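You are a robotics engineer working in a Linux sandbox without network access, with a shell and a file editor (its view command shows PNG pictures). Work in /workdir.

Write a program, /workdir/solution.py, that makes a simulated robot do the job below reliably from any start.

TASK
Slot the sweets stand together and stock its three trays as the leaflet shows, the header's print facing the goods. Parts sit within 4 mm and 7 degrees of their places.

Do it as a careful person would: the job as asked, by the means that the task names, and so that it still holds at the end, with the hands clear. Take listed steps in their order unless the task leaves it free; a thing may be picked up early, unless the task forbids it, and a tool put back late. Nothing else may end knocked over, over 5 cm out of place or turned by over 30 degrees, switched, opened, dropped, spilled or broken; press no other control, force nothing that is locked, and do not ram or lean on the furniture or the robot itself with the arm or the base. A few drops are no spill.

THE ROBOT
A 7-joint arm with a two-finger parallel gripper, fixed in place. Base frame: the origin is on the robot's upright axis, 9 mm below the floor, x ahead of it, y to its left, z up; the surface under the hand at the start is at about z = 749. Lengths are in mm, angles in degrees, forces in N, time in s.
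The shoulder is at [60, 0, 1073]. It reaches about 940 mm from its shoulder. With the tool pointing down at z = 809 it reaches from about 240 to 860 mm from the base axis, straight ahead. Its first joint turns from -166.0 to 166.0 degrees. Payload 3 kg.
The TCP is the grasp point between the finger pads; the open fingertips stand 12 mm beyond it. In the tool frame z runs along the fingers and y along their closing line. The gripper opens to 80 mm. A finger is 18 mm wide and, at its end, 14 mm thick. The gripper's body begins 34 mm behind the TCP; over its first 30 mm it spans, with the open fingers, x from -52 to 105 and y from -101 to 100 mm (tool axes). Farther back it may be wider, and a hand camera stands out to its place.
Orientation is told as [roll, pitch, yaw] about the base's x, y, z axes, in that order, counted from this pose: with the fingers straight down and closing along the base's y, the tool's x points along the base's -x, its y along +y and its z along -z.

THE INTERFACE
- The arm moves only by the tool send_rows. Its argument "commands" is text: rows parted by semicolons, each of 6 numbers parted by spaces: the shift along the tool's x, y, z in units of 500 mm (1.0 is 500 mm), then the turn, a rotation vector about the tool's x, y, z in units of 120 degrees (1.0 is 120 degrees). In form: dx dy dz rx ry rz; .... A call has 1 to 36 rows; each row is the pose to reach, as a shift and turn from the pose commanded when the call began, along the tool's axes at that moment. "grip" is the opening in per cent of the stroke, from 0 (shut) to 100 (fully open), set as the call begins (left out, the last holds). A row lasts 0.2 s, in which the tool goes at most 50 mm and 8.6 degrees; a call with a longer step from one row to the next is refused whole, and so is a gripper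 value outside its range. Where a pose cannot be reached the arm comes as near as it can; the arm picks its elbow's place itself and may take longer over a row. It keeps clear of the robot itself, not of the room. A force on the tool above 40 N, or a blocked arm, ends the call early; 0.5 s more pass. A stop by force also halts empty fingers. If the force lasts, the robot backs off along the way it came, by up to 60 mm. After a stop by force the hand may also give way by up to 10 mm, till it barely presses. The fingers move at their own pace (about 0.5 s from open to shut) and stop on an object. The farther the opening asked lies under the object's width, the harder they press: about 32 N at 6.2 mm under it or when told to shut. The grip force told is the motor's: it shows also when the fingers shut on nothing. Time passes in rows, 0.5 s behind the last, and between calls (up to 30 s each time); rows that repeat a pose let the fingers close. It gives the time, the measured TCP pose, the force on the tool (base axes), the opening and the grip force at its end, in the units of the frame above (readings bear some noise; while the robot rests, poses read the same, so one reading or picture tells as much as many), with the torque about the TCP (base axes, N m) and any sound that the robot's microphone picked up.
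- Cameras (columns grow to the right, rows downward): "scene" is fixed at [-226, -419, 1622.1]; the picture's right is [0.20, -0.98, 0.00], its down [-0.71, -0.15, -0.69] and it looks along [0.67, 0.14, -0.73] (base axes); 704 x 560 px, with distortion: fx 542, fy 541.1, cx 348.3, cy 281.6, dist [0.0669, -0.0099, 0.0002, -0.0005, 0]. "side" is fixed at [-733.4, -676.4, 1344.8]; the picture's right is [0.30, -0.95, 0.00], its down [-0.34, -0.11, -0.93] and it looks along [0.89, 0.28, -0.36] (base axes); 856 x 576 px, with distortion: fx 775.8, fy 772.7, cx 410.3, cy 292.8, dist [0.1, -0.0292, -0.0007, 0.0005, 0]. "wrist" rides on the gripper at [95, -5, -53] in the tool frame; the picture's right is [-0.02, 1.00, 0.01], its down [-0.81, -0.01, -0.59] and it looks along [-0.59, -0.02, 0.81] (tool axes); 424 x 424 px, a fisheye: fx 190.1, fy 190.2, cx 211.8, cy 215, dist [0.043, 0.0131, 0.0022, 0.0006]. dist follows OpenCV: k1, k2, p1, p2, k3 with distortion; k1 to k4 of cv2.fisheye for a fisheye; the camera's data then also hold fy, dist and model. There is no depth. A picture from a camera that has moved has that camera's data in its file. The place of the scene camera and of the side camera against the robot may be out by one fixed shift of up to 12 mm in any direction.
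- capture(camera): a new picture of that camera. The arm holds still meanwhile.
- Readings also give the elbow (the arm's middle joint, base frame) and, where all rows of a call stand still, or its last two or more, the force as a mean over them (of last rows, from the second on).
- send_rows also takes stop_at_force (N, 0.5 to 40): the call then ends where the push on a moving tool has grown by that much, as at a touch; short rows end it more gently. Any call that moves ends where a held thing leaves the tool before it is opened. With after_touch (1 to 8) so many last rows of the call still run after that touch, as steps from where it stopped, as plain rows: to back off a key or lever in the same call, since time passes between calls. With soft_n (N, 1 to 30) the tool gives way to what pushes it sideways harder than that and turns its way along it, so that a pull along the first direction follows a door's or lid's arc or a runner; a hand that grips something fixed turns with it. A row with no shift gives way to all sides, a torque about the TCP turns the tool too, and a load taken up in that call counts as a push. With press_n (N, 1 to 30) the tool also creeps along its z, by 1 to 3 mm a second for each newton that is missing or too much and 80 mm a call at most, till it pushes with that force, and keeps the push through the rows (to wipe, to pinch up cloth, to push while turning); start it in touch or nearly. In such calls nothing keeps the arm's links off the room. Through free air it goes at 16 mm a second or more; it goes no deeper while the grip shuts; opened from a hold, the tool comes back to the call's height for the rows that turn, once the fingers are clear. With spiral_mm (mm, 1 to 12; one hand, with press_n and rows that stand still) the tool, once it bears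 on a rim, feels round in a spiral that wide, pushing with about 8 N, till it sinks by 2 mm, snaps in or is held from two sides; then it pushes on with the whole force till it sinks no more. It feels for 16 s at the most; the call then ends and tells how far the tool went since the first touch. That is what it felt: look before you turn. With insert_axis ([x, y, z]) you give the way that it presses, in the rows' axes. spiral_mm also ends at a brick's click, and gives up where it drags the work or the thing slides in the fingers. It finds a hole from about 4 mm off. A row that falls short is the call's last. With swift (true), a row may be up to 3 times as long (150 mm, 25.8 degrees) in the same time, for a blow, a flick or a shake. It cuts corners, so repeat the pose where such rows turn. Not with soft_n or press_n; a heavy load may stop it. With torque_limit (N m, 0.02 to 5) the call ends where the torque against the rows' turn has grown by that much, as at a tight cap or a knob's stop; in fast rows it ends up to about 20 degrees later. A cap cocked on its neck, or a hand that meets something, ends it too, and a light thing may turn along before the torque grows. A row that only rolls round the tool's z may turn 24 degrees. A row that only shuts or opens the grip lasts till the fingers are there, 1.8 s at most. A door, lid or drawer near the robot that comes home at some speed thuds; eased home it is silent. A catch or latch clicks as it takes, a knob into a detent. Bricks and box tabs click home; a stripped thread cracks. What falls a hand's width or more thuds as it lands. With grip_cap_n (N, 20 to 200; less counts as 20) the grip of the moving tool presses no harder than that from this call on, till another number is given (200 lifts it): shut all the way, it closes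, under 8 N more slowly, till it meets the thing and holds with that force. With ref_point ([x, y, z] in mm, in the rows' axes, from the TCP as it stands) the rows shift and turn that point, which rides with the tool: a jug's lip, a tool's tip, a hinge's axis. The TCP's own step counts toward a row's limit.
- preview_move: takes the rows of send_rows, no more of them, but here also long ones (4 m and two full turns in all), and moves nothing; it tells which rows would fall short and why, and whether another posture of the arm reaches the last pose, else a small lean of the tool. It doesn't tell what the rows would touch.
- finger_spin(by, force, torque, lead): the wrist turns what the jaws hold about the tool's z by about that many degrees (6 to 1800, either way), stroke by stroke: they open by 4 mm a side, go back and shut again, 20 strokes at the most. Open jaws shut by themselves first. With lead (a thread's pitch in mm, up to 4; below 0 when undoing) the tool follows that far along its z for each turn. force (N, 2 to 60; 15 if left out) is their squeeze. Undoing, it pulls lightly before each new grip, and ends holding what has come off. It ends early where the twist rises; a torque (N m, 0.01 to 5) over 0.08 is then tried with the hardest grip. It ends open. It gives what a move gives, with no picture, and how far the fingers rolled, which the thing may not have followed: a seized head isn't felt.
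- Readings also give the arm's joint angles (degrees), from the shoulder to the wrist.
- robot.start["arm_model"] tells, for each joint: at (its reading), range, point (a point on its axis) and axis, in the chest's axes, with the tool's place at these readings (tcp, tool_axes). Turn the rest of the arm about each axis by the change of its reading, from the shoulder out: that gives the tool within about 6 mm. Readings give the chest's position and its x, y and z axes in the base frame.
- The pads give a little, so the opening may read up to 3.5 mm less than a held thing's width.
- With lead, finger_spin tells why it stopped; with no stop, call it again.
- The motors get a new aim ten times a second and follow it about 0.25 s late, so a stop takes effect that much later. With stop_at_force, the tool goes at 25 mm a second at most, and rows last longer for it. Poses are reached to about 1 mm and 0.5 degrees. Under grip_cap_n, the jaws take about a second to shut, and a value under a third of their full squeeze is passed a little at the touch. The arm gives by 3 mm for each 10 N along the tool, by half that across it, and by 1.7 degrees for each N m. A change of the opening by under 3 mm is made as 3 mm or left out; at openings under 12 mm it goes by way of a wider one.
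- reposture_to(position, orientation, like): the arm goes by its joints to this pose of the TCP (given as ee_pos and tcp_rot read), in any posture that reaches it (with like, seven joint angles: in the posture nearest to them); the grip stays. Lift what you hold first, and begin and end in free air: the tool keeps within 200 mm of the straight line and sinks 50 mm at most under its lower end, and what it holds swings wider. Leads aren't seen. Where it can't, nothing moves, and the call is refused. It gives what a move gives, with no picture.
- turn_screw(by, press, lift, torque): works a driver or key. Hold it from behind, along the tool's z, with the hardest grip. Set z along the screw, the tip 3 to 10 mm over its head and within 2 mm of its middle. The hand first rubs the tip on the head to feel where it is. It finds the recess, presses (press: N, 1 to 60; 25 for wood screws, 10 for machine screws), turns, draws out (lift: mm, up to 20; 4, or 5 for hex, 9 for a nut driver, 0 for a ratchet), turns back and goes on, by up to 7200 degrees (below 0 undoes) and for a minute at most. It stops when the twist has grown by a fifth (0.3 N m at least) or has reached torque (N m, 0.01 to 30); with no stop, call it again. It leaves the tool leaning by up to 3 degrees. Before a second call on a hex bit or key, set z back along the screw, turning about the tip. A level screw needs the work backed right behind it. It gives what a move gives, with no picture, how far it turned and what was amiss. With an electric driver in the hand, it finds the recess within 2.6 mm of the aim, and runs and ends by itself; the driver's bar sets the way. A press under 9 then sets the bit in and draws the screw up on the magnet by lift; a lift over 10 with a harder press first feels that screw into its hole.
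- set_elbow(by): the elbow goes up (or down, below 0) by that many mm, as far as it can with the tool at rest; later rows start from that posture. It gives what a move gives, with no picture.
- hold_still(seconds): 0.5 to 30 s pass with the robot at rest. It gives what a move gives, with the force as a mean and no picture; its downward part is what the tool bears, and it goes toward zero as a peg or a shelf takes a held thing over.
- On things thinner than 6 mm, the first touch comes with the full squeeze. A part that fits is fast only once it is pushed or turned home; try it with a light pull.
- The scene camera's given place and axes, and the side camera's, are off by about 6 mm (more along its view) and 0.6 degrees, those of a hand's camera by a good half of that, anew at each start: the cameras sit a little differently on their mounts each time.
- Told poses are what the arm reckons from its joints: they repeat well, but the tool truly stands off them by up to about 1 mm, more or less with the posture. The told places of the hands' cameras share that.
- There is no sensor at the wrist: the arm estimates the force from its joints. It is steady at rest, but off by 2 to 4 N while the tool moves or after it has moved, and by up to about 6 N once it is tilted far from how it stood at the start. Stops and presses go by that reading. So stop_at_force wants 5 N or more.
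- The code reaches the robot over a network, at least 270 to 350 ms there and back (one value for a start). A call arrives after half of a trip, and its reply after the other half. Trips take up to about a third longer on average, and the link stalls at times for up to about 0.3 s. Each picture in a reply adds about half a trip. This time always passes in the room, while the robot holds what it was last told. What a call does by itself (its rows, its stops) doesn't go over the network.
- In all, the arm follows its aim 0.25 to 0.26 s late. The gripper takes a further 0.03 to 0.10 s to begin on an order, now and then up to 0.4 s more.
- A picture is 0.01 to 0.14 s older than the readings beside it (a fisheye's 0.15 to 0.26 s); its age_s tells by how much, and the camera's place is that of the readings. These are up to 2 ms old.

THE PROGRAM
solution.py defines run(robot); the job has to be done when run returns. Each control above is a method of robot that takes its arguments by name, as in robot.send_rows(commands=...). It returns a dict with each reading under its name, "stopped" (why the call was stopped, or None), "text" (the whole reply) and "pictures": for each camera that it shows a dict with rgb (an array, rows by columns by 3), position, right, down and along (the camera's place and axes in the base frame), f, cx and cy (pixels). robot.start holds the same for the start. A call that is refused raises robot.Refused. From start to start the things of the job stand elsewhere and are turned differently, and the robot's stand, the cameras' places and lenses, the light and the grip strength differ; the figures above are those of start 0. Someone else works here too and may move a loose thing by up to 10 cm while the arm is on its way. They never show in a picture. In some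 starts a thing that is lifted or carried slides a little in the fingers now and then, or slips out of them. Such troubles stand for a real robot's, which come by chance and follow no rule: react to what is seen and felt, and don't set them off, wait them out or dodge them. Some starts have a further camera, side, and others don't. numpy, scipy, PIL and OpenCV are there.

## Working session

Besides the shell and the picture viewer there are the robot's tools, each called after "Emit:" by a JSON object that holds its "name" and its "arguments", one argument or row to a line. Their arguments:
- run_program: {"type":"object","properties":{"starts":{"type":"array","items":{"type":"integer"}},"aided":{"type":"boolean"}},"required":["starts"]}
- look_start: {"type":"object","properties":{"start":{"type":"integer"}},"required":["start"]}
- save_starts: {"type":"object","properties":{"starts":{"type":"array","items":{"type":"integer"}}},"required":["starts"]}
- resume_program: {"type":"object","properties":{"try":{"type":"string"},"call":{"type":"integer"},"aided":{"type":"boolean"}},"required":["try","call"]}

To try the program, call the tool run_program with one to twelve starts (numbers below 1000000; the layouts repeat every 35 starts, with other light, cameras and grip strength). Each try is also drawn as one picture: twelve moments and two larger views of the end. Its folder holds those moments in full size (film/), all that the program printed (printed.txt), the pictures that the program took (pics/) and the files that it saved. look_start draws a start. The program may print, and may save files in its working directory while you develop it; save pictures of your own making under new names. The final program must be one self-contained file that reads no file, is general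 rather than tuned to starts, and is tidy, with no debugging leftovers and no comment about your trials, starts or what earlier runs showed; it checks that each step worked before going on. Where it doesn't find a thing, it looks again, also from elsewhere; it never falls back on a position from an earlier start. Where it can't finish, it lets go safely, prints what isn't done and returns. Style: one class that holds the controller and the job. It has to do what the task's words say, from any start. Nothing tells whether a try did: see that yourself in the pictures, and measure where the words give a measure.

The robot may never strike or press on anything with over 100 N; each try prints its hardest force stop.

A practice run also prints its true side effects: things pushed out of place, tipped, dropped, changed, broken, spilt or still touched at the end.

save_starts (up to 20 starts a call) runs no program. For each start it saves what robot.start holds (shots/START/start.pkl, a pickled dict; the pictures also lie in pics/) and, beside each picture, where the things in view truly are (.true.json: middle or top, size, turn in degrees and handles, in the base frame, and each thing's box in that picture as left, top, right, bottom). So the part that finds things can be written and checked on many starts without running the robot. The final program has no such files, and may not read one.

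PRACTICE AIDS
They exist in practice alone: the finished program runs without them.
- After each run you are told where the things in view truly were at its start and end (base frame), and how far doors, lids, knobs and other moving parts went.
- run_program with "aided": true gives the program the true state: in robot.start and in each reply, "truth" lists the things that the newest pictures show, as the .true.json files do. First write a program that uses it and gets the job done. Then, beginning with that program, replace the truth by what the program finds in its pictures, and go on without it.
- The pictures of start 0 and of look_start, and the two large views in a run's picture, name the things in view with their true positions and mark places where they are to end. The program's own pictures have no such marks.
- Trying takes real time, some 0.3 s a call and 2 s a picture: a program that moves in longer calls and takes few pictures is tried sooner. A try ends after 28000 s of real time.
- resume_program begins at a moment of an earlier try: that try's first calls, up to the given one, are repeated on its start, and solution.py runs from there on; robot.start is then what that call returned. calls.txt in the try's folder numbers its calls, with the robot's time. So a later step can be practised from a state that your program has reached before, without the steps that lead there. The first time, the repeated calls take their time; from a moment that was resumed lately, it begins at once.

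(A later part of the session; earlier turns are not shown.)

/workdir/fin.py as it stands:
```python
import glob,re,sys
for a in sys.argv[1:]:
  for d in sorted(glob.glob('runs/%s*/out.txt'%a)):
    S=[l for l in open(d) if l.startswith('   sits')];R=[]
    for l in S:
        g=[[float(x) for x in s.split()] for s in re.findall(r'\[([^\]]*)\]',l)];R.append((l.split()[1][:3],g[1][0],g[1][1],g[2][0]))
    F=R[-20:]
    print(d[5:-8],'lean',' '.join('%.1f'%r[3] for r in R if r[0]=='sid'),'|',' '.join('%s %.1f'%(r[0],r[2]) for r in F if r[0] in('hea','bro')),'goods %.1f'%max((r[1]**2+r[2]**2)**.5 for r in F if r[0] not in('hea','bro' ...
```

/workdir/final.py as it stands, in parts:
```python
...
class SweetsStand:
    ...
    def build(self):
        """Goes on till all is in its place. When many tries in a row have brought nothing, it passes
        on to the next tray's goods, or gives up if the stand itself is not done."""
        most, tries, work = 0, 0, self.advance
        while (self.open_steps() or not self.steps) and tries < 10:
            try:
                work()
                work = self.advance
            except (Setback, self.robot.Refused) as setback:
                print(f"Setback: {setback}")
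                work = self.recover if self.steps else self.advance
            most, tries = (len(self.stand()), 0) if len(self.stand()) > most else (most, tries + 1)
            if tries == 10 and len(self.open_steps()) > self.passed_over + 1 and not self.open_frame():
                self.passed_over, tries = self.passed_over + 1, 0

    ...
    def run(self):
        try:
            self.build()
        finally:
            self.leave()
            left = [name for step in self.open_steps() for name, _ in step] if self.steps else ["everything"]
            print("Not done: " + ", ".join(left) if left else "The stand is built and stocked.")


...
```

Emit:
{"name": "run_program", "arguments": {
  "starts": [252,253,254,255,256,257,258,259,260,261,262,263],
  "aided": true
}}

```text
start 252: the program ran to its end; ended at 1162 s after 494 calls; force stops 0; side effects: none; picture: runs/063_start252/film.png
truly, at the start (base frame, mm): side board middle [527.0, 504.0, 837.0], turned -2.0 degrees; side board middle [560.0, 503.0, 837.0], turned -2.0 degrees; white stand tray middle [431.0, 545.0, 758.0], turned -77.0 degrees; mint gum pack middle [351.0, 242.0, 776.0], turned 130.0 degrees; mint gum pack middle [657.0, 161.0, 776.0], turned 111.0 degrees; lemon drop pack middle [447.0, -51.0, 776.0], turned 173.0 degrees; cherry drop pack middle [731.0, -90.0, 776.0], turned -8.0 degrees; cherry drop pack middle [528.0, -61.0, 776.0], turned -33.0 degrees; black stand tray middle [281.0, 469.0, 758.0], turned -67.0 degrees; hazelnut tube middle [531.0, -223.0, 783.0], turned -112.0 degrees; peanut tube middle [369.0, -99.0, 783.0], turned 80.0 degrees; raisin tube middle [535.0, -125.0, 783.0], turned 100.0 degrees; peanut tube middle [655.0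, 30.0, 783.0], turned -6.0 degrees; hazelnut tube middle [477.0, -315.0, 783.0], turned 71.0 degrees; brown stand tray middle [355.0, 474.0, 758.0], turned -65.0 degrees; rose delight pack middle [670.0, -46.0, 783.0], turned -59.0 degrees
truly, at the end (base frame, mm): side board middle [520.0, 89.0, 836.0], turned -85.0 degrees; side board middle [500.0, 318.0, 836.0], turned -85.0 degrees; white stand tray middle [448.0, 198.0, 786.0], turned -85.0 degrees; mint gum pack middle [443.0, 240.0, 809.0], turned -85.0 degrees; mint gum pack middle [440.0, 282.0, 809.0], turned 95.0 degrees; lemon drop pack middle [448.0, 198.0, 809.0], turned -85.0 degrees; cherry drop pack middle [452.0, 156.0, 809.0], turned 95.0 degrees; cherry drop pack middle [456.0, 114.0, 809.0], turned 95.0 degrees; black stand tray middle [497.0, 202.0, 814.0], turned -85.0 degrees; hazelnut tube middle [504.0, 117.0, 845.0], turned -37.0 degrees; peanut tube middle [493.0, 245.0, 845.0], turned -35.0 degrees; raisin tube middle [497.0, 203.0, 845.0], turned 74.0 degrees; peanut tube middle [501.0, 160.0, 845.0], turned 120.0 degrees; hazelnut tube middle [489.0, 287.0, 845.0], turned 146.0 degrees; brown stand tray middle [546.0, 207.0, 842.0], turned -85.0 degrees; rose delight pack middle [553.0, 129.0, 873.0], turned -84.0 degrees

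start 253: the program ran to its end; ended at 1439 s after 606 calls; force stops 0; side effects: none; picture: runs/063_start253/film.png
truly, at the start (base frame, mm): side board middle [725.0, 313.0, 833.0], turned -31.0 degrees; side board middle [755.0, 295.0, 833.0], turned -31.0 degrees; white stand tray middle [421.0, 431.0, 748.0], turned -69.0 degrees; mint gum pack middle [682.0, -230.0, 768.0], turned -135.0 degrees; mint gum pack middle [592.0, -454.0, 768.0], turned 45.0 degrees; lemon drop pack middle [732.0, -64.0, 768.0], turned 133.0 degrees; cherry drop pack middle [489.0, -200.0, 768.0], turned -98.0 degrees; cherry drop pack middle [763.0, -10.0, 768.0], turned 140.0 degrees; black stand tray middle [322.0, 370.0, 748.0], turned -81.0 degrees; hazelnut tube middle [568.0, -140.0, 776.0], turned 168.0 degrees; peanut tube middle [561.0, -196.0, 776.0], turned 52.0 degrees; raisin tube middle [433.0, -301.0, 776.0], turned 80.0 degrees; peanut tube middle [527.0, -317.0, 776.0], turned -15.0 degrees; hazelnut tube middle [406.0, 138.0, 776.0], turned 178.0 degrees; brown stand tray middle [517.0, 408.0, 748.0], turned -62.0 degrees; rose delight pack middle [673.0, -145.0, 775.0], turned 176.0 degrees
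truly, at the end (base frame, mm): side board middle [543.0, 198.0, 832.0], turned 98.0 degrees; side board middle [576.0, -43.0, 832.0], turned 98.0 degrees; white stand tray middle [625.0, 87.0, 778.0], turned -82.0 degrees; mint gum pack middle [631.0, 43.0, 803.0], turned 98.0 degrees; mint gum pack middle [638.0, -2.0, 803.0], turned 98.0 degrees; lemon drop pack middle [626.0, 88.0, 803.0], turned -82.0 degrees; cherry drop pack middle [613.0, 176.0, 803.0], turned 99.0 degrees; cherry drop pack middle [618.0, 131.0, 803.0], turned -82.0 degrees; black stand tray middle [574.0, 80.0, 808.0], turned -82.0 degrees; hazelnut tube middle [586.0, -9.0, 841.0], turned -134.0 degrees; peanut tube middle [580.0, 36.0, 841.0], turned 130.0 degrees; raisin tube middle [574.0, 80.0, 841.0], turned 179.0 degrees; peanut tube middle [567.0, 125.0, 841.0], turned 113.0 degrees; hazelnut tube middle [562.0, 169.0, 841.0], turned 136.0 degrees; brown stand tray middle [522.0, 73.0, 838.0], turned -82.0 degrees; rose delight pack middle [533.0, -9.0, 870.0], turned 98.0 degrees

start 254: the program ran to its end; ended at 939 s after 437 calls; force stops 1, the hardest at 40 N; side effects: none; picture: runs/063_start254/film.png
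truly, at the start (base frame, mm): side board middle [305.0, 758.0, 836.0], turned 44.0 degrees; side board middle [330.0, 783.0, 836.0], turned 44.0 degrees; white stand tray middle [210.0, 727.0, 751.0], turned 124.0 degrees; mint gum pack middle [491.0, 255.0, 771.0], turned -19.0 degrees; mint gum pack middle [564.0, 405.0, 771.0], turned -44.0 degrees; lemon drop pack middle [377.0, 175.0, 771.0], turned -140.0 degrees; cherry drop pack middle [509.0, 185.0, 771.0], turned -139.0 degrees; cherry drop pack middle [570.0, 184.0, 771.0], turned 8.0 degrees; black stand tray middle [31.0, 629.0, 751.0], turned 116.0 degrees; hazelnut tube middle [493.0, 67.0, 779.0], turned 180.0 degrees; peanut tube middle [303.0, 193.0, 779.0], turned -135.0 degrees; raisin tube middle [711.0, 186.0, 779.0], turned 155.0 degrees; peanut tube middle [592.0, 29.0, 779.0], turned -163.0 degrees; hazelnut tube middle [422.0, 142.0, 779.0], turned 8.0 degrees; brown stand tray middle [97.0, 669.0, 751.0], turned 115.0 degrees; rose delight pack middle [554.0, 119.0, 778.0], turned 42.0 degrees
truly, at the end (base frame, mm): side board middle [424.0, 346.0, 835.0], turned -67.0 degrees; side board middle [330.0, 568.0, 835.0], turned -67.0 degrees; white stand tray middle [317.0, 431.0, 781.0], turned 113.0 degrees; mint gum pack middle [491.0, 255.0, 771.0], turned -19.0 degrees; mint gum pack middle [631.0, 101.0, 771.0], turned -90.0 degrees; lemon drop pack middle [377.0, 175.0, 771.0], turned -140.0 degrees; cherry drop pack middle [509.0, 185.0, 771.0], turned -139.0 degrees; cherry drop pack middle [570.0, 184.0, 771.0], turned 8.0 degrees; black stand tray middle [38.0, 602.0, 751.0], turned 116.0 degrees; hazelnut tube middle [493.0, 67.0, 779.0], turned 180.0 degrees; peanut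 tube middle [303.0, 193.0, 779.0], turned -135.0 degrees; raisin tube middle [711.0, 186.0, 779.0], turned 155.0 degrees; peanut tube middle [592.0, 29.0, 779.0], turned -163.0 degrees; hazelnut tube middle [422.0, 142.0, 779.0], turned 8.0 degrees; brown stand tray middle [97.0, 669.0, 751.0], turned 115.0 degrees; rose delight pack middle [554.0, 119.0, 778.0], turned 42.0 degrees

start 255: the program ran to its end; ended at 1462 s after 623 calls; force stops 0; side effects: none; picture: runs/063_start255/film.png
truly, at the start (base frame, mm): side board middle [703.0, 552.0, 825.0], turned 12.0 degrees; side board middle [735.0, 559.0, 825.0], turned 12.0 degrees; white stand tray middle [410.0, 540.0, 747.0], turned -90.0 degrees; mint gum pack middle [560.0, -180.0, 765.0], turned 156.0 degrees; mint gum pack middle [731.0, -59.0, 765.0], turned -160.0 degrees; lemon drop pack middle [783.0, 126.0, 765.0], turned -91.0 degrees; cherry drop pack middle [636.0, -307.0, 765.0], turned 167.0 degrees; cherry drop pack middle [789.0, -101.0, 765.0], turned 105.0 degrees; black stand tray middle [306.0, 527.0, 747.0], turned -81.0 degrees; hazelnut tube middle [717.0, 334.0, 772.0], turned -175.0 degrees; peanut tube middle [756.0, -196.0, 772.0], turned 48.0 degrees; raisin tube middle [777.0, 61.0, 772.0], turned 1.0 degrees; peanut tube middle [600.0, -118.0, 772.0], turned 83.0 degrees; hazelnut tube middle [542.0, -42.0, 772.0], turned -134.0 degrees; brown stand tray middle [522.0, 586.0, 747.0], turned -81.0 degrees; rose delight pack middle [486.0, 22.0, 772.0], turned 117.0 degrees
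truly, at the end (base frame, mm): side board middle [570.0, 129.0, 824.0], turned -86.0 degrees; side board middle [553.0, 355.0, 824.0], turned -86.0 degrees; white stand tray middle [501.0, 237.0, 775.0], turned -86.0 degrees; mint gum pack middle [497.0, 280.0, 797.0], turned -86.0 degrees; mint gum pack middle [495.0, 320.0, 797.0], turned -86.0 degrees; lemon drop pack middle [500.0, 237.0, 797.0], turned 94.0 degrees; cherry drop pack middle [503.0, 196.0, 797.0], turned -86.0 degrees; cherry drop pack middle [508.0, 153.0, 797.0], turned -86.0 degrees; black stand tray middle [549.0, 240.0, 803.0], turned -86.0 degrees; hazelnut tube middle [543.0, 324.0, 833.0], turned 169.0 degrees; peanut tube middle [546.0, 282.0, 833.0], turned 92.0 degrees; raisin tube middle [549.0, 240.0, 833.0], turned -134.0 degrees; peanut tube middle [552.0, 199.0, 833.0], turned 57.0 degrees; hazelnut tube middle [555.0, 156.0, 833.0], turned -89.0 degrees; brown stand tray middle [597.0, 244.0, 830.0], turned -86.0 degrees; rose delight pack middle [603.0, 167.0, 860.0], turned 94.0 degrees

start 256: the program ran to its end; ended at 1405 s after 502 calls; force stops 0; side effects: none; picture: runs/063_start256/film.png
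truly, at the start (base frame, mm): side board middle [230.0, 793.0, 825.0], turned 46.0 degrees; side board middle [254.0, 818.0, 825.0], turned 46.0 degrees; white stand tray middle [34.0, 590.0, 742.0], turned -36.0 degrees; mint gum pack middle [532.0, 618.0, 761.0], turned 63.0 degrees; mint gum pack middle [811.0, 217.0, 761.0], turned 122.0 degrees; lemon drop pack middle [562.0, 399.0, 761.0], turned -105.0 degrees; cherry drop pack middle [558.0, 103.0, 761.0], turned 170.0 degrees; cherry drop pack middle [337.0, 370.0, 761.0], turned -89.0 degrees; black stand tray middle [141.0, 733.0, 742.0], turned -28.0 degrees; hazelnut tube middle [630.0, 240.0, 769.0], turned 87.0 degrees; peanut tube middle [724.0, 390.0, 769.0], turned -139.0 degrees; raisin tube middle [684.0, 126.0, 769.0], turned 166.0 degrees; peanut tube middle [765.0, 323.0, 769.0], turned -140.0 degrees; hazelnut tube middle [653.0, 73.0, 769.0], turned -85.0 degrees; brown stand tray middle [49.0, 688.0, 742.0], turned 147.0 degrees; rose delight pack middle [535.0, 273.0, 768.0], turned -144.0 degrees
truly, at the end (base frame, mm): side board middle [601.0, 501.0, 893.0], turned -50.0 degrees; side board middle [272.0, 788.0, 825.0], turned 47.0 degrees; white stand tray middle [34.0, 590.0, 742.0], turned -36.0 degrees; mint gum pack middle [488.0, 172.0, 761.0], turned 90.0 degrees; mint gum pack middle [811.0, 217.0, 761.0], turned 122.0 degrees; lemon drop pack middle [562.0, 398.0, 761.0], turned -105.0 degrees; cherry drop pack middle [558.0, 103.0, 761.0], turned 170.0 degrees; cherry drop pack middle [337.0, 370.0, 761.0], turned -89.0 degrees; black stand tray middle [141.0, 733.0, 742.0], turned -28.0 degrees; hazelnut tube middle [630.0, 240.0, 769.0], turned 87.0 degrees; peanut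 tube middle [724.0, 390.0, 769.0], turned -139.0 degrees; raisin tube middle [684.0, 126.0, 769.0], turned 166.0 degrees; peanut tube middle [765.0, 323.0, 769.0], turned -140.0 degrees; hazelnut tube middle [653.0, 73.0, 769.0], turned -85.0 degrees; brown stand tray middle [49.0, 688.0, 742.0], turned 147.0 degrees; rose delight pack middle [535.0, 273.0, 768.0], turned -144.0 degrees

start 257: the program ran to its end; ended at 1176 s after 505 calls; force stops 0; side effects: none; picture: runs/063_start257/film.png
truly, at the start (base frame, mm): side board middle [445.0, 588.0, 836.0], turned 23.0 degrees; side board middle [475.0, 601.0, 836.0], turned 23.0 degrees; white stand tray middle [124.0, 419.0, 756.0], turned -55.0 degrees; mint gum pack middle [653.0, 229.0, 775.0], turned 112.0 degrees; mint gum pack middle [527.0, 49.0, 775.0], turned 173.0 degrees; lemon drop pack middle [586.0, 166.0, 775.0], turned -154.0 degrees; cherry drop pack middle [686.0, 110.0, 775.0], turned 93.0 degrees; cherry drop pack middle [657.0, -26.0, 775.0], turned -47.0 degrees; black stand tray middle [211.0, 529.0, 756.0], turned -63.0 degrees; hazelnut tube middle [687.0, -110.0, 782.0], turned 38.0 degrees; peanut tube middle [637.0, 60.0, 782.0], turned -51.0 degrees; raisin tube middle [743.0, -61.0, 782.0], turned 140.0 degrees; peanut tube middle [635.0, 286.0, 782.0], turned -116.0 degrees; hazelnut tube middle [375.0, 75.0, 782.0], turned 72.0 degrees; brown stand tray middle [256.0, 602.0, 756.0], turned -62.0 degrees; rose delight pack middle [377.0, 138.0, 782.0], turned -146.0 degrees
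truly, at the end (base frame, mm): side board middle [361.0, 427.0, 835.0], turned 126.0 degrees; side board middle [499.0, 241.0, 835.0], turned 126.0 degrees; white stand tray middle [480.0, 371.0, 785.0], turned -53.0 degrees; mint gum pack middle [627.0, 119.0, 775.0], turned -90.0 degrees; mint gum pack middle [527.0, 49.0, 775.0], turned 173.0 degrees; lemon drop pack middle [586.0, 166.0, 775.0], turned -154.0 degrees; cherry drop pack middle [686.0, 110.0, 775.0], turned 93.0 degrees; cherry drop pack middle [657.0, -26.0, 775.0], turned -47.0 degrees; black stand tray middle [440.0, 342.0, 813.0], turned -53.0 degrees; hazelnut tube middle [687.0, -110.0, 782.0], turned 38.0 degrees; peanut tube middle [637.0, 60.0, 782.0], turned -51.0 degrees; raisin tube middle [743.0, -61.0, 782.0], turned 140.0 degrees; peanut tube middle [745.0, 146.0, 782.0], turned -166.0 degrees; hazelnut tube middle [375.0, 75.0, 782.0], turned 72.0 degrees; brown stand tray middle [232.0, 656.0, 756.0], turned -62.0 degrees; rose delight pack middle [377.0, 138.0, 782.0], turned -146.0 degrees

start 258: the program ran to its end; ended at 1136 s after 496 calls; force stops 0; side effects: none; picture: runs/063_start258/film.png
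truly, at the start (base frame, mm): side board middle [262.0, 674.0, 832.0], turned 47.0 degrees; side board middle [284.0, 698.0, 832.0], turned 47.0 degrees; white stand tray middle [209.0, 626.0, 753.0], turned -44.0 degrees; mint gum pack middle [748.0, 241.0, 771.0], turned -6.0 degrees; mint gum pack middle [520.0, -91.0, 771.0], turned -171.0 degrees; lemon drop pack middle [584.0, 70.0, 771.0], turned -161.0 degrees; cherry drop pack middle [554.0, 115.0, 771.0], turned 25.0 degrees; cherry drop pack middle [636.0, 246.0, 771.0], turned -143.0 degrees; black stand tray middle [73.0, 530.0, 753.0], turned -56.0 degrees; hazelnut tube middle [741.0, 79.0, 778.0], turned 109.0 degrees; peanut tube middle [382.0, 123.0, 778.0], turned -151.0 degrees; raisin tube middle [662.0, 70.0, 778.0], turned 93.0 degrees; peanut tube middle [752.0, 197.0, 778.0], turned -142.0 degrees; hazelnut tube middle [602.0, 355.0, 778.0], turned 33.0 degrees; brown stand tray middle [131.0, 574.0, 753.0], turned -58.0 degrees; rose delight pack middle [827.0, 109.0, 778.0], turned 172.0 degrees
truly, at the end (base frame, mm): side board middle [491.0, 376.0, 831.0], turned -6.0 degrees; side board middle [264.0, 401.0, 831.0], turned -6.0 degrees; white stand tray middle [371.0, 327.0, 781.0], turned 174.0 degrees; mint gum pack middle [328.0, 332.0, 804.0], turned -6.0 degrees; mint gum pack middle [286.0, 337.0, 804.0], turned -6.0 degrees; lemon drop pack middle [371.0, 328.0, 804.0], turned 174.0 degrees; cherry drop pack middle [455.0, 318.0, 804.0], turned -6.0 degrees; cherry drop pack middle [412.0, 323.0, 804.0], turned 174.0 degrees; black stand tray middle [376.0, 375.0, 809.0], turned 174.0 degrees; hazelnut tube middle [293.0, 384.0, 839.0], turned 163.0 degrees; peanut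 tube middle [418.0, 370.0, 839.0], turned 53.0 degrees; raisin tube middle [375.0, 375.0, 839.0], turned 146.0 degrees; peanut tube middle [335.0, 380.0, 839.0], turned -29.0 degrees; hazelnut tube middle [460.0, 365.0, 839.0], turned 47.0 degrees; brown stand tray middle [381.0, 424.0, 837.0], turned 174.0 degrees; rose delight pack middle [460.0, 415.0, 867.0], turned 175.0 degrees

start 259: the program ran to its end; ended at 1819 s after 757 calls; force stops 0; side effects: none; picture: runs/063_start259/film.png
truly, at the start (base frame, mm): side board middle [487.0, 563.0, 836.0], turned 34.0 degrees; side board middle [515.0, 582.0, 836.0], turned 34.0 degrees; white stand tray middle [216.0, 527.0, 754.0], turned -61.0 degrees; mint gum pack middle [663.0, 5.0, 773.0], turned -45.0 degrees; mint gum pack middle [715.0, -160.0, 773.0], turned -28.0 degrees; lemon drop pack middle [557.0, -155.0, 773.0], turned -123.0 degrees; cherry drop pack middle [340.0, 143.0, 773.0], turned 84.0 degrees; cherry drop pack middle [789.0, -115.0, 773.0], turned 68.0 degrees; black stand tray middle [126.0, 506.0, 754.0], turned -66.0 degrees; hazelnut tube middle [707.0, 175.0, 781.0], turned -76.0 degrees; peanut tube middle [722.0, -4.0, 781.0], turned 166.0 degrees; raisin tube middle [419.0, -7.0, 781.0], turned -99.0 degrees; peanut tube middle [487.0, 87.0, 781.0], turned 27.0 degrees; hazelnut tube middle [350.0, 218.0, 781.0], turned -149.0 degrees; brown stand tray middle [290.0, 583.0, 754.0], turned -70.0 degrees; rose delight pack middle [588.0, 17.0, 780.0], turned 56.0 degrees
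truly, at the end (base frame, mm): side board middle [529.0, 161.0, 835.0], turned -76.0 degrees; side board middle [472.0, 389.0, 835.0], turned -76.0 degrees; white stand tray middle [439.0, 260.0, 783.0], turned -76.0 degrees; mint gum pack middle [419.0, 344.0, 807.0], turned -76.0 degrees; mint gum pack middle [428.0, 302.0, 807.0], turned 104.0 degrees; lemon drop pack middle [439.0, 260.0, 807.0], turned -76.0 degrees; cherry drop pack middle [461.0, 176.0, 807.0], turned 104.0 degrees; cherry drop pack middle [450.0, 219.0, 807.0], turned 104.0 degrees; black stand tray middle [488.0, 272.0, 812.0], turned -76.0 degrees; hazelnut tube middle [467.0, 356.0, 844.0], turned -72.0 degrees; peanut tube middle [477.0, 314.0, 844.0], turned 139.0 degrees; raisin tube middle [488.0, 271.0, 844.0], turned 135.0 degrees; peanut tube middle [498.0, 230.0, 844.0], turned 171.0 degrees; hazelnut tube middle [509.0, 188.0, 844.0], turned -135.0 degrees; brown stand tray middle [536.0, 284.0, 841.0], turned -76.0 degrees; rose delight pack middle [517.0, 363.0, 872.0], turned -75.0 degrees

start 260: the program ran to its end; ended at 1235 s after 538 calls; force stops 0; side effects: none; picture: runs/063_start260/film.png
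truly, at the start (base frame, mm): side board middle [450.0, 706.0, 820.0], turned 17.0 degrees; side board middle [481.0, 715.0, 820.0], turned 17.0 degrees; white stand tray middle [239.0, 621.0, 742.0], turned 130.0 degrees; mint gum pack middle [599.0, -6.0, 760.0], turned -40.0 degrees; mint gum pack middle [646.0, 65.0, 760.0], turned -73.0 degrees; lemon drop pack middle [682.0, 446.0, 760.0], turned 135.0 degrees; cherry drop pack middle [750.0, 152.0, 760.0], turned 139.0 degrees; cherry drop pack middle [685.0, 11.0, 760.0], turned -152.0 degrees; black stand tray middle [328.0, 650.0, 742.0], turned -42.0 degrees; hazelnut tube middle [759.0, 227.0, 768.0], turned 21.0 degrees; peanut tube middle [786.0, 82.0, 768.0], turned -151.0 degrees; raisin tube middle [424.0, 218.0, 768.0], turned -102.0 degrees; peanut tube middle [514.0, 161.0, 768.0], turned -178.0 degrees; hazelnut tube middle [388.0, 291.0, 768.0], turned 38.0 degrees; brown stand tray middle [150.0, 583.0, 742.0], turned 132.0 degrees; rose delight pack middle [612.0, 500.0, 767.0], turned -49.0 degrees
truly, at the end (base frame, mm): side board middle [549.0, 300.0, 819.0], turned -61.0 degrees; side board middle [440.0, 498.0, 820.0], turned -61.0 degrees; white stand tray middle [440.0, 370.0, 770.0], turned 119.0 degrees; mint gum pack middle [400.0, 443.0, 793.0], turned -61.0 degrees; mint gum pack middle [420.0, 407.0, 793.0], turned 118.0 degrees; lemon drop pack middle [440.0, 370.0, 793.0], turned 119.0 degrees; cherry drop pack middle [480.0, 297.0, 793.0], turned -61.0 degrees; cherry drop pack middle [460.0, 333.0, 793.0], turned -60.0 degrees; black stand tray middle [483.0, 393.0, 798.0], turned -61.0 degrees; hazelnut tube middle [444.0, 466.0, 828.0], turned 40.0 degrees;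 peanut tube middle [463.0, 430.0, 828.0], turned -92.0 degrees; raisin tube middle [483.0, 392.0, 828.0], turned 116.0 degrees; peanut tube middle [504.0, 356.0, 828.0], turned 151.0 degrees; hazelnut tube middle [523.0, 319.0, 828.0], turned 66.0 degrees; brown stand tray middle [526.0, 416.0, 826.0], turned 119.0 degrees; rose delight pack middle [489.0, 485.0, 855.0], turned 120.0 degrees

start 261: the program ran to its end; ended at 84 s after 57 calls; force stops 0; side effects: none; picture: runs/063_start261/film.png
truly, at the start (base frame, mm): side board middle [151.0, 758.0, 827.0], turned 75.0 degrees; side board middle [159.0, 789.0, 827.0], turned 75.0 degrees; white stand tray middle [26.0, 705.0, 747.0], turned -36.0 degrees; mint gum pack middle [721.0, 188.0, 766.0], turned 31.0 degrees; mint gum pack middle [447.0, 551.0, 766.0], turned -142.0 degrees; lemon drop pack middle [508.0, 143.0, 766.0], turned 167.0 degrees; cherry drop pack middle [677.0, 409.0, 766.0], turned -29.0 degrees; cherry drop pack middle [497.0, 68.0, 766.0], turned -157.0 degrees; black stand tray middle [129.0, 392.0, 747.0], turned 143.0 degrees; hazelnut tube middle [528.0, 347.0, 773.0], turned -58.0 degrees; peanut tube middle [475.0, 425.0, 773.0], turned -124.0 degrees; raisin tube middle [614.0, 257.0, 773.0], turned 42.0 degrees; peanut tube middle [474.0, 202.0, 773.0], turned -45.0 degrees; hazelnut tube middle [373.0, 312.0, 773.0], turned -2.0 degrees; brown stand tray middle [-87.0, 636.0, 747.0], turned 157.0 degrees; rose delight pack middle [494.0, 696.0, 773.0], turned 76.0 degrees
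truly, at the end (base frame, mm): side board middle [151.0, 758.0, 827.0], turned 75.0 degrees; side board middle [159.0, 789.0, 827.0], turned 75.0 degrees; white stand tray middle [26.0, 705.0, 747.0], turned -36.0 degrees; mint gum pack middle [721.0, 188.0, 766.0], turned 31.0 degrees; mint gum pack middle [447.0, 551.0, 766.0], turned -142.0 degrees; lemon drop pack middle [508.0, 143.0, 766.0], turned 167.0 degrees; cherry drop pack middle [677.0, 409.0, 766.0], turned -29.0 degrees; cherry drop pack middle [497.0, 68.0, 766.0], turned -157.0 degrees; black stand tray middle [129.0, 392.0, 747.0], turned 143.0 degrees; hazelnut tube middle [528.0, 347.0, 773.0], turned -58.0 degrees; peanut tube middle [475.0, 425.0, 773.0], turned -124.0 degrees; raisin tube middle [614.0, 257.0, 773.0], turned 42.0 degrees; peanut tube middle [474.0, 202.0, 773.0], turned -45.0 degrees; hazelnut tube middle [373.0, 312.0, 773.0], turned -2.0 degrees; brown stand tray middle [-87.0, 636.0, 747.0], turned 157.0 degrees; rose delight pack middle [494.0, 696.0, 773.0], turned 76.0 degrees

start 262: the program ran to its end; ended at 1186 s after 514 calls; force stops 0; side effects: none; picture: runs/063_start262/film.png
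truly, at the start (base frame, mm): side board middle [511.0, 594.0, 823.0], turned 27.0 degrees; side board middle [540.0, 609.0, 823.0], turned 27.0 degrees; white stand tray middle [236.0, 590.0, 743.0], turned -37.0 degrees; mint gum pack middle [667.0, 444.0, 761.0], turned 52.0 degrees; mint gum pack middle [639.0, -112.0, 761.0], turned -66.0 degrees; lemon drop pack middle [396.0, 152.0, 761.0], turned 49.0 degrees; cherry drop pack middle [753.0, 1.0, 761.0], turned -32.0 degrees; cherry drop pack middle [370.0, 226.0, 761.0], turned 128.0 degrees; black stand tray middle [359.0, 623.0, 743.0], turned 125.0 degrees; hazelnut tube middle [908.0, 36.0, 769.0], turned -123.0 degrees; peanut tube middle [727.0, 83.0, 769.0], turned -153.0 degrees; raisin tube middle [450.0, 66.0, 769.0], turned 81.0 degrees; peanut tube middle [760.0, 252.0, 769.0], turned 83.0 degrees; hazelnut tube middle [579.0, 6.0, 769.0], turned 137.0 degrees; brown stand tray middle [239.0, 441.0, 743.0], turned -53.0 degrees; rose delight pack middle [656.0, -211.0, 769.0], turned 2.0 degrees
truly, at the end (base frame, mm): side board middle [578.0, 213.0, 822.0], turned -64.0 degrees; side board middle [477.0, 421.0, 822.0], turned -64.0 degrees; white stand tray middle [471.0, 291.0, 771.0], turned -64.0 degrees; mint gum pack middle [433.0, 368.0, 795.0], turned -64.0 degrees; mint gum pack middle [452.0, 329.0, 795.0], turned 116.0 degrees; lemon drop pack middle [471.0, 291.0, 795.0], turned 116.0 degrees; cherry drop pack middle [491.0, 252.0, 795.0], turned 115.0 degrees; cherry drop pack middle [509.0, 214.0, 795.0], turned 116.0 degrees; black stand tray middle [515.0, 312.0, 800.0], turned 116.0 degrees; hazelnut tube middle [552.0, 234.0, 831.0], turned -48.0 degrees; peanut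 tube middle [496.0, 349.0, 831.0], turned -178.0 degrees; raisin tube middle [514.0, 312.0, 831.0], turned -122.0 degrees; peanut tube middle [533.0, 274.0, 831.0], turned 49.0 degrees; hazelnut tube middle [478.0, 388.0, 830.0], turned -177.0 degrees; brown stand tray middle [560.0, 333.0, 828.0], turned -64.0 degrees; rose delight pack middle [525.0, 404.0, 858.0], turned -66.0 degrees

start 263: the program ran to its end; ended at 1663 s after 686 calls; force stops 0; side effects: none; picture: runs/063_start263/film.png
truly, at the start (base frame, mm): side board middle [609.0, 388.0, 824.0], turned 6.0 degrees; side board middle [641.0, 391.0, 824.0], turned 6.0 degrees; white stand tray middle [245.0, 383.0, 746.0], turned -81.0 degrees; mint gum pack middle [687.0, -67.0, 764.0], turned -1.0 degrees; mint gum pack middle [385.0, -106.0, 764.0], turned 86.0 degrees; lemon drop pack middle [488.0, -208.0, 764.0], turned 46.0 degrees; cherry drop pack middle [505.0, -274.0, 764.0], turned 159.0 degrees; cherry drop pack middle [317.0, 67.0, 764.0], turned -24.0 degrees; black stand tray middle [444.0, 471.0, 746.0], turned 104.0 degrees; hazelnut tube middle [557.0, -457.0, 771.0], turned 23.0 degrees; peanut tube middle [542.0, -361.0, 771.0], turned -135.0 degrees; raisin tube middle [473.0, -430.0, 771.0], turned 166.0 degrees; peanut tube middle [472.0, -98.0, 771.0], turned -132.0 degrees; hazelnut tube middle [722.0, 198.0, 771.0], turned -4.0 degrees; brown stand tray middle [355.0, 378.0, 746.0], turned -78.0 degrees; rose delight pack middle [670.0, 28.0, 771.0], turned -148.0 degrees
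truly, at the end (base frame, mm): side board middle [451.0, 210.0, 823.0], turned 106.0 degrees; side board middle [514.0, -8.0, 823.0], turned 106.0 degrees; white stand tray middle [542.0, 119.0, 774.0], turned 106.0 degrees; mint gum pack middle [565.0, 38.0, 796.0], turned -74.0 degrees; mint gum pack middle [553.0, 78.0, 796.0], turned 106.0 degrees; lemon drop pack middle [542.0, 119.0, 796.0], turned -74.0 degrees; cherry drop pack middle [530.0, 159.0, 796.0], turned -74.0 degrees; cherry drop pack middle [519.0, 200.0, 796.0], turned 106.0 degrees; black stand tray middle [495.0, 104.0, 802.0], turned -74.0 degrees; hazelnut tube middle [472.0, 185.0, 832.0], turned 128.0 degrees; peanut tube middle [506.0, 64.0, 832.0], turned -29.0 degrees; raisin tube middle [495.0, 104.0, 832.0], turned -21.0 degrees; peanut tube middle [484.0, 145.0, 832.0], turned -95.0 degrees; hazelnut tube middle [519.0, 24.0, 832.0], turned 162.0 degrees; brown stand tray middle [449.0, 91.0, 829.0], turned 106.0 degrees; rose delight pack middle [470.0, 15.0, 859.0], turned 106.0 degrees
```

```bash
cd /workdir && cp final.py solution.py; python3 fin.py 063; for d in runs/063_*; do echo "${d:14} $(grep -E 'Setback|Not done|stocked|FAILED' $d/out.txt | sed 's/Setback: //; s/The stand is built and //' | uniq -c | tr -s ' ' | tr '\n' ';')"; done
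```

```text
063_start252 lean 0.0 -0.4 0.2 | hea 0.4 goods 1.3
063_start253 lean -0.2 -0.2 -0.2 | hea 1.3 goods 2.2
063_start254 lean -0.3 -0.1 -0.2 |  goods 1.1
063_start255 lean 0.9 0.3 -0.6 0.6 0.0 0.7 | hea 1.1 goods 1.5
063_start256 lean 1.6 |  goods 0.9
063_start257 lean 0.2 0.1 0.2 |  goods 1.4
063_start258 lean 0.8 0.3 0.1 0.4 | hea 0.5 goods 1.5
063_start259 lean -0.1 -1.7 -0.1 0.0 -1.9 0.1 -0.9 0.0 -0.2 | hea 0.5 goods 1.3
063_start260 lean 0.0 -0.0 0.1 | hea 0.2 goods 1.1
252  1 stocked.;
253  2 things have moved round the white tray; 1 stocked.;
254  1 things have moved round the black tray; 2 the black tray does not go in; 2 the stand has moved; 1 Not done: black tray, brown tray, header, mint pack, mint pack, lemon pack, cherry pack, cherry pack, hazelnut tube, peanut tube, raisin tube, peanut tube, hazelnut tube, rose pack, pistachio pack, pistachio pack, rose pack;
255  1 something is in the place of the peanut tube; 1 stocked.;
256  1 the side board does not sit right; 1 the stand has moved; 1 something is in the place of the side board; 1 the side board slipped out; 1 cannot find the stand; 2 cannot find the side board; 1 Not done: side board, side board, white tray, black tray, brown tray, header, mint pack, mint pack, lemon pack, cherry pack, cherry pack, hazelnut tube, peanut tube, raisin tube, peanut tube, hazelnut tube, rose pack, pistachio pack, pistachio pack, rose pack;
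257  1 the mint pack slipped out; 1 things have moved round the brown tray; 4 the brown tray does not go in; 1 Not done: brown tray, header, mint pack, mint pack, lemon pack, cherry pack, cherry pack, hazelnut tube, peanut tube, raisin tube, peanut tube, hazelnut tube, rose pack, pistachio pack, pistachio pack, rose pack;
258  1 stocked.;
259  1 the pistachio pack slipped out; 1 the side board does not sit right; 1 the stand has moved; 1 the brown tray slipped out; 1 the mint pack slipped out; 1 the rose pack slipped out; 1 stocked.;
260  1 stocked.;
261  10 it found no way there; nothing moved; 1 Not done: everything;
262  1 stocked.;
263  1 the rose pack slipped out; 1 the mint pack slipped out; 1 the raisin tube slipped out; 1 the rose pack slipped out; 1 stocked.;Traceback (most recent call last):
  File "/workdir/fin.py", line 8, in <module>
    print(d[5:-8],'lean',' '.join('%.1f'%r[3] for r in R if r[0]=='sid'),'|',' '.join('%s %.1f'%(r[0],r[2]) for r in F if r[0] in('hea','bro')),'goods %.1f'%max((r[1]**2+r[2]**2)**.5 for r in F if r[0] not in('hea','bro')))
                                                                                                                                                             ~~~^^^^^^^^^^^^^^^^^^^^^^^^^^^^^^^^^^^^^^^^^^^^^^^^^^^^^^^^^^^^^^
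ValueError: max() iterable argument is empty
```

```bash
cd /workdir && ls && wc -l src/*.py
```

```text
__pycache__
build.sh
cases.pkl
clouds.pkl
common.py
dev.py
devrun.py
ed.py
endpics.py
falls.pkl
feats.pkl
fin.py
final.py
fit2.pkl
fit2b.pkl
gates.py
hd.sh
held.pkl
m.py
meas.py
mode
off.py
pics
pp.py
pv.py
rec_cases.txt
rep.sh
runs
s238.pkl
shots
sim.py
sm.sh
sol.py
solution.py
src
start0
stub_238.py
stub_drop.py
stub_drop2.py
stub_drop3.py
stub_full.py
stub_hd.py
stub_lay.py
stub_part.py
stub_rec.py
stub_res.py
stub_slip.py
t1.py
t10.py
t11.py
t12.py
t13.py
t14.py
t15.py
t16.py
t17.py
t18.py
t19.py
t2.py
t20.py
t21.py
t22.py
t23.py
t24.py
t25.py
t25a.py
t26.py
t27.py
t28.py
t29.py
t3.py
t30.py
t31.py
t32.py
t33.py
t34.py
t35.py
t36.py
t37.py
t38.py
t39.py
t4.py
t40.py
t41.py
t42.py
t5.py
t6.py
t7.py
t8.py
t9.py
tm.py
v
   279 src/a_head.py
   207 src/b_optics.py
   347 src/c_see.py
   202 src/d_move.py
   346 src/e_find.py
   590 src/f_handle.py
  1971 total
```

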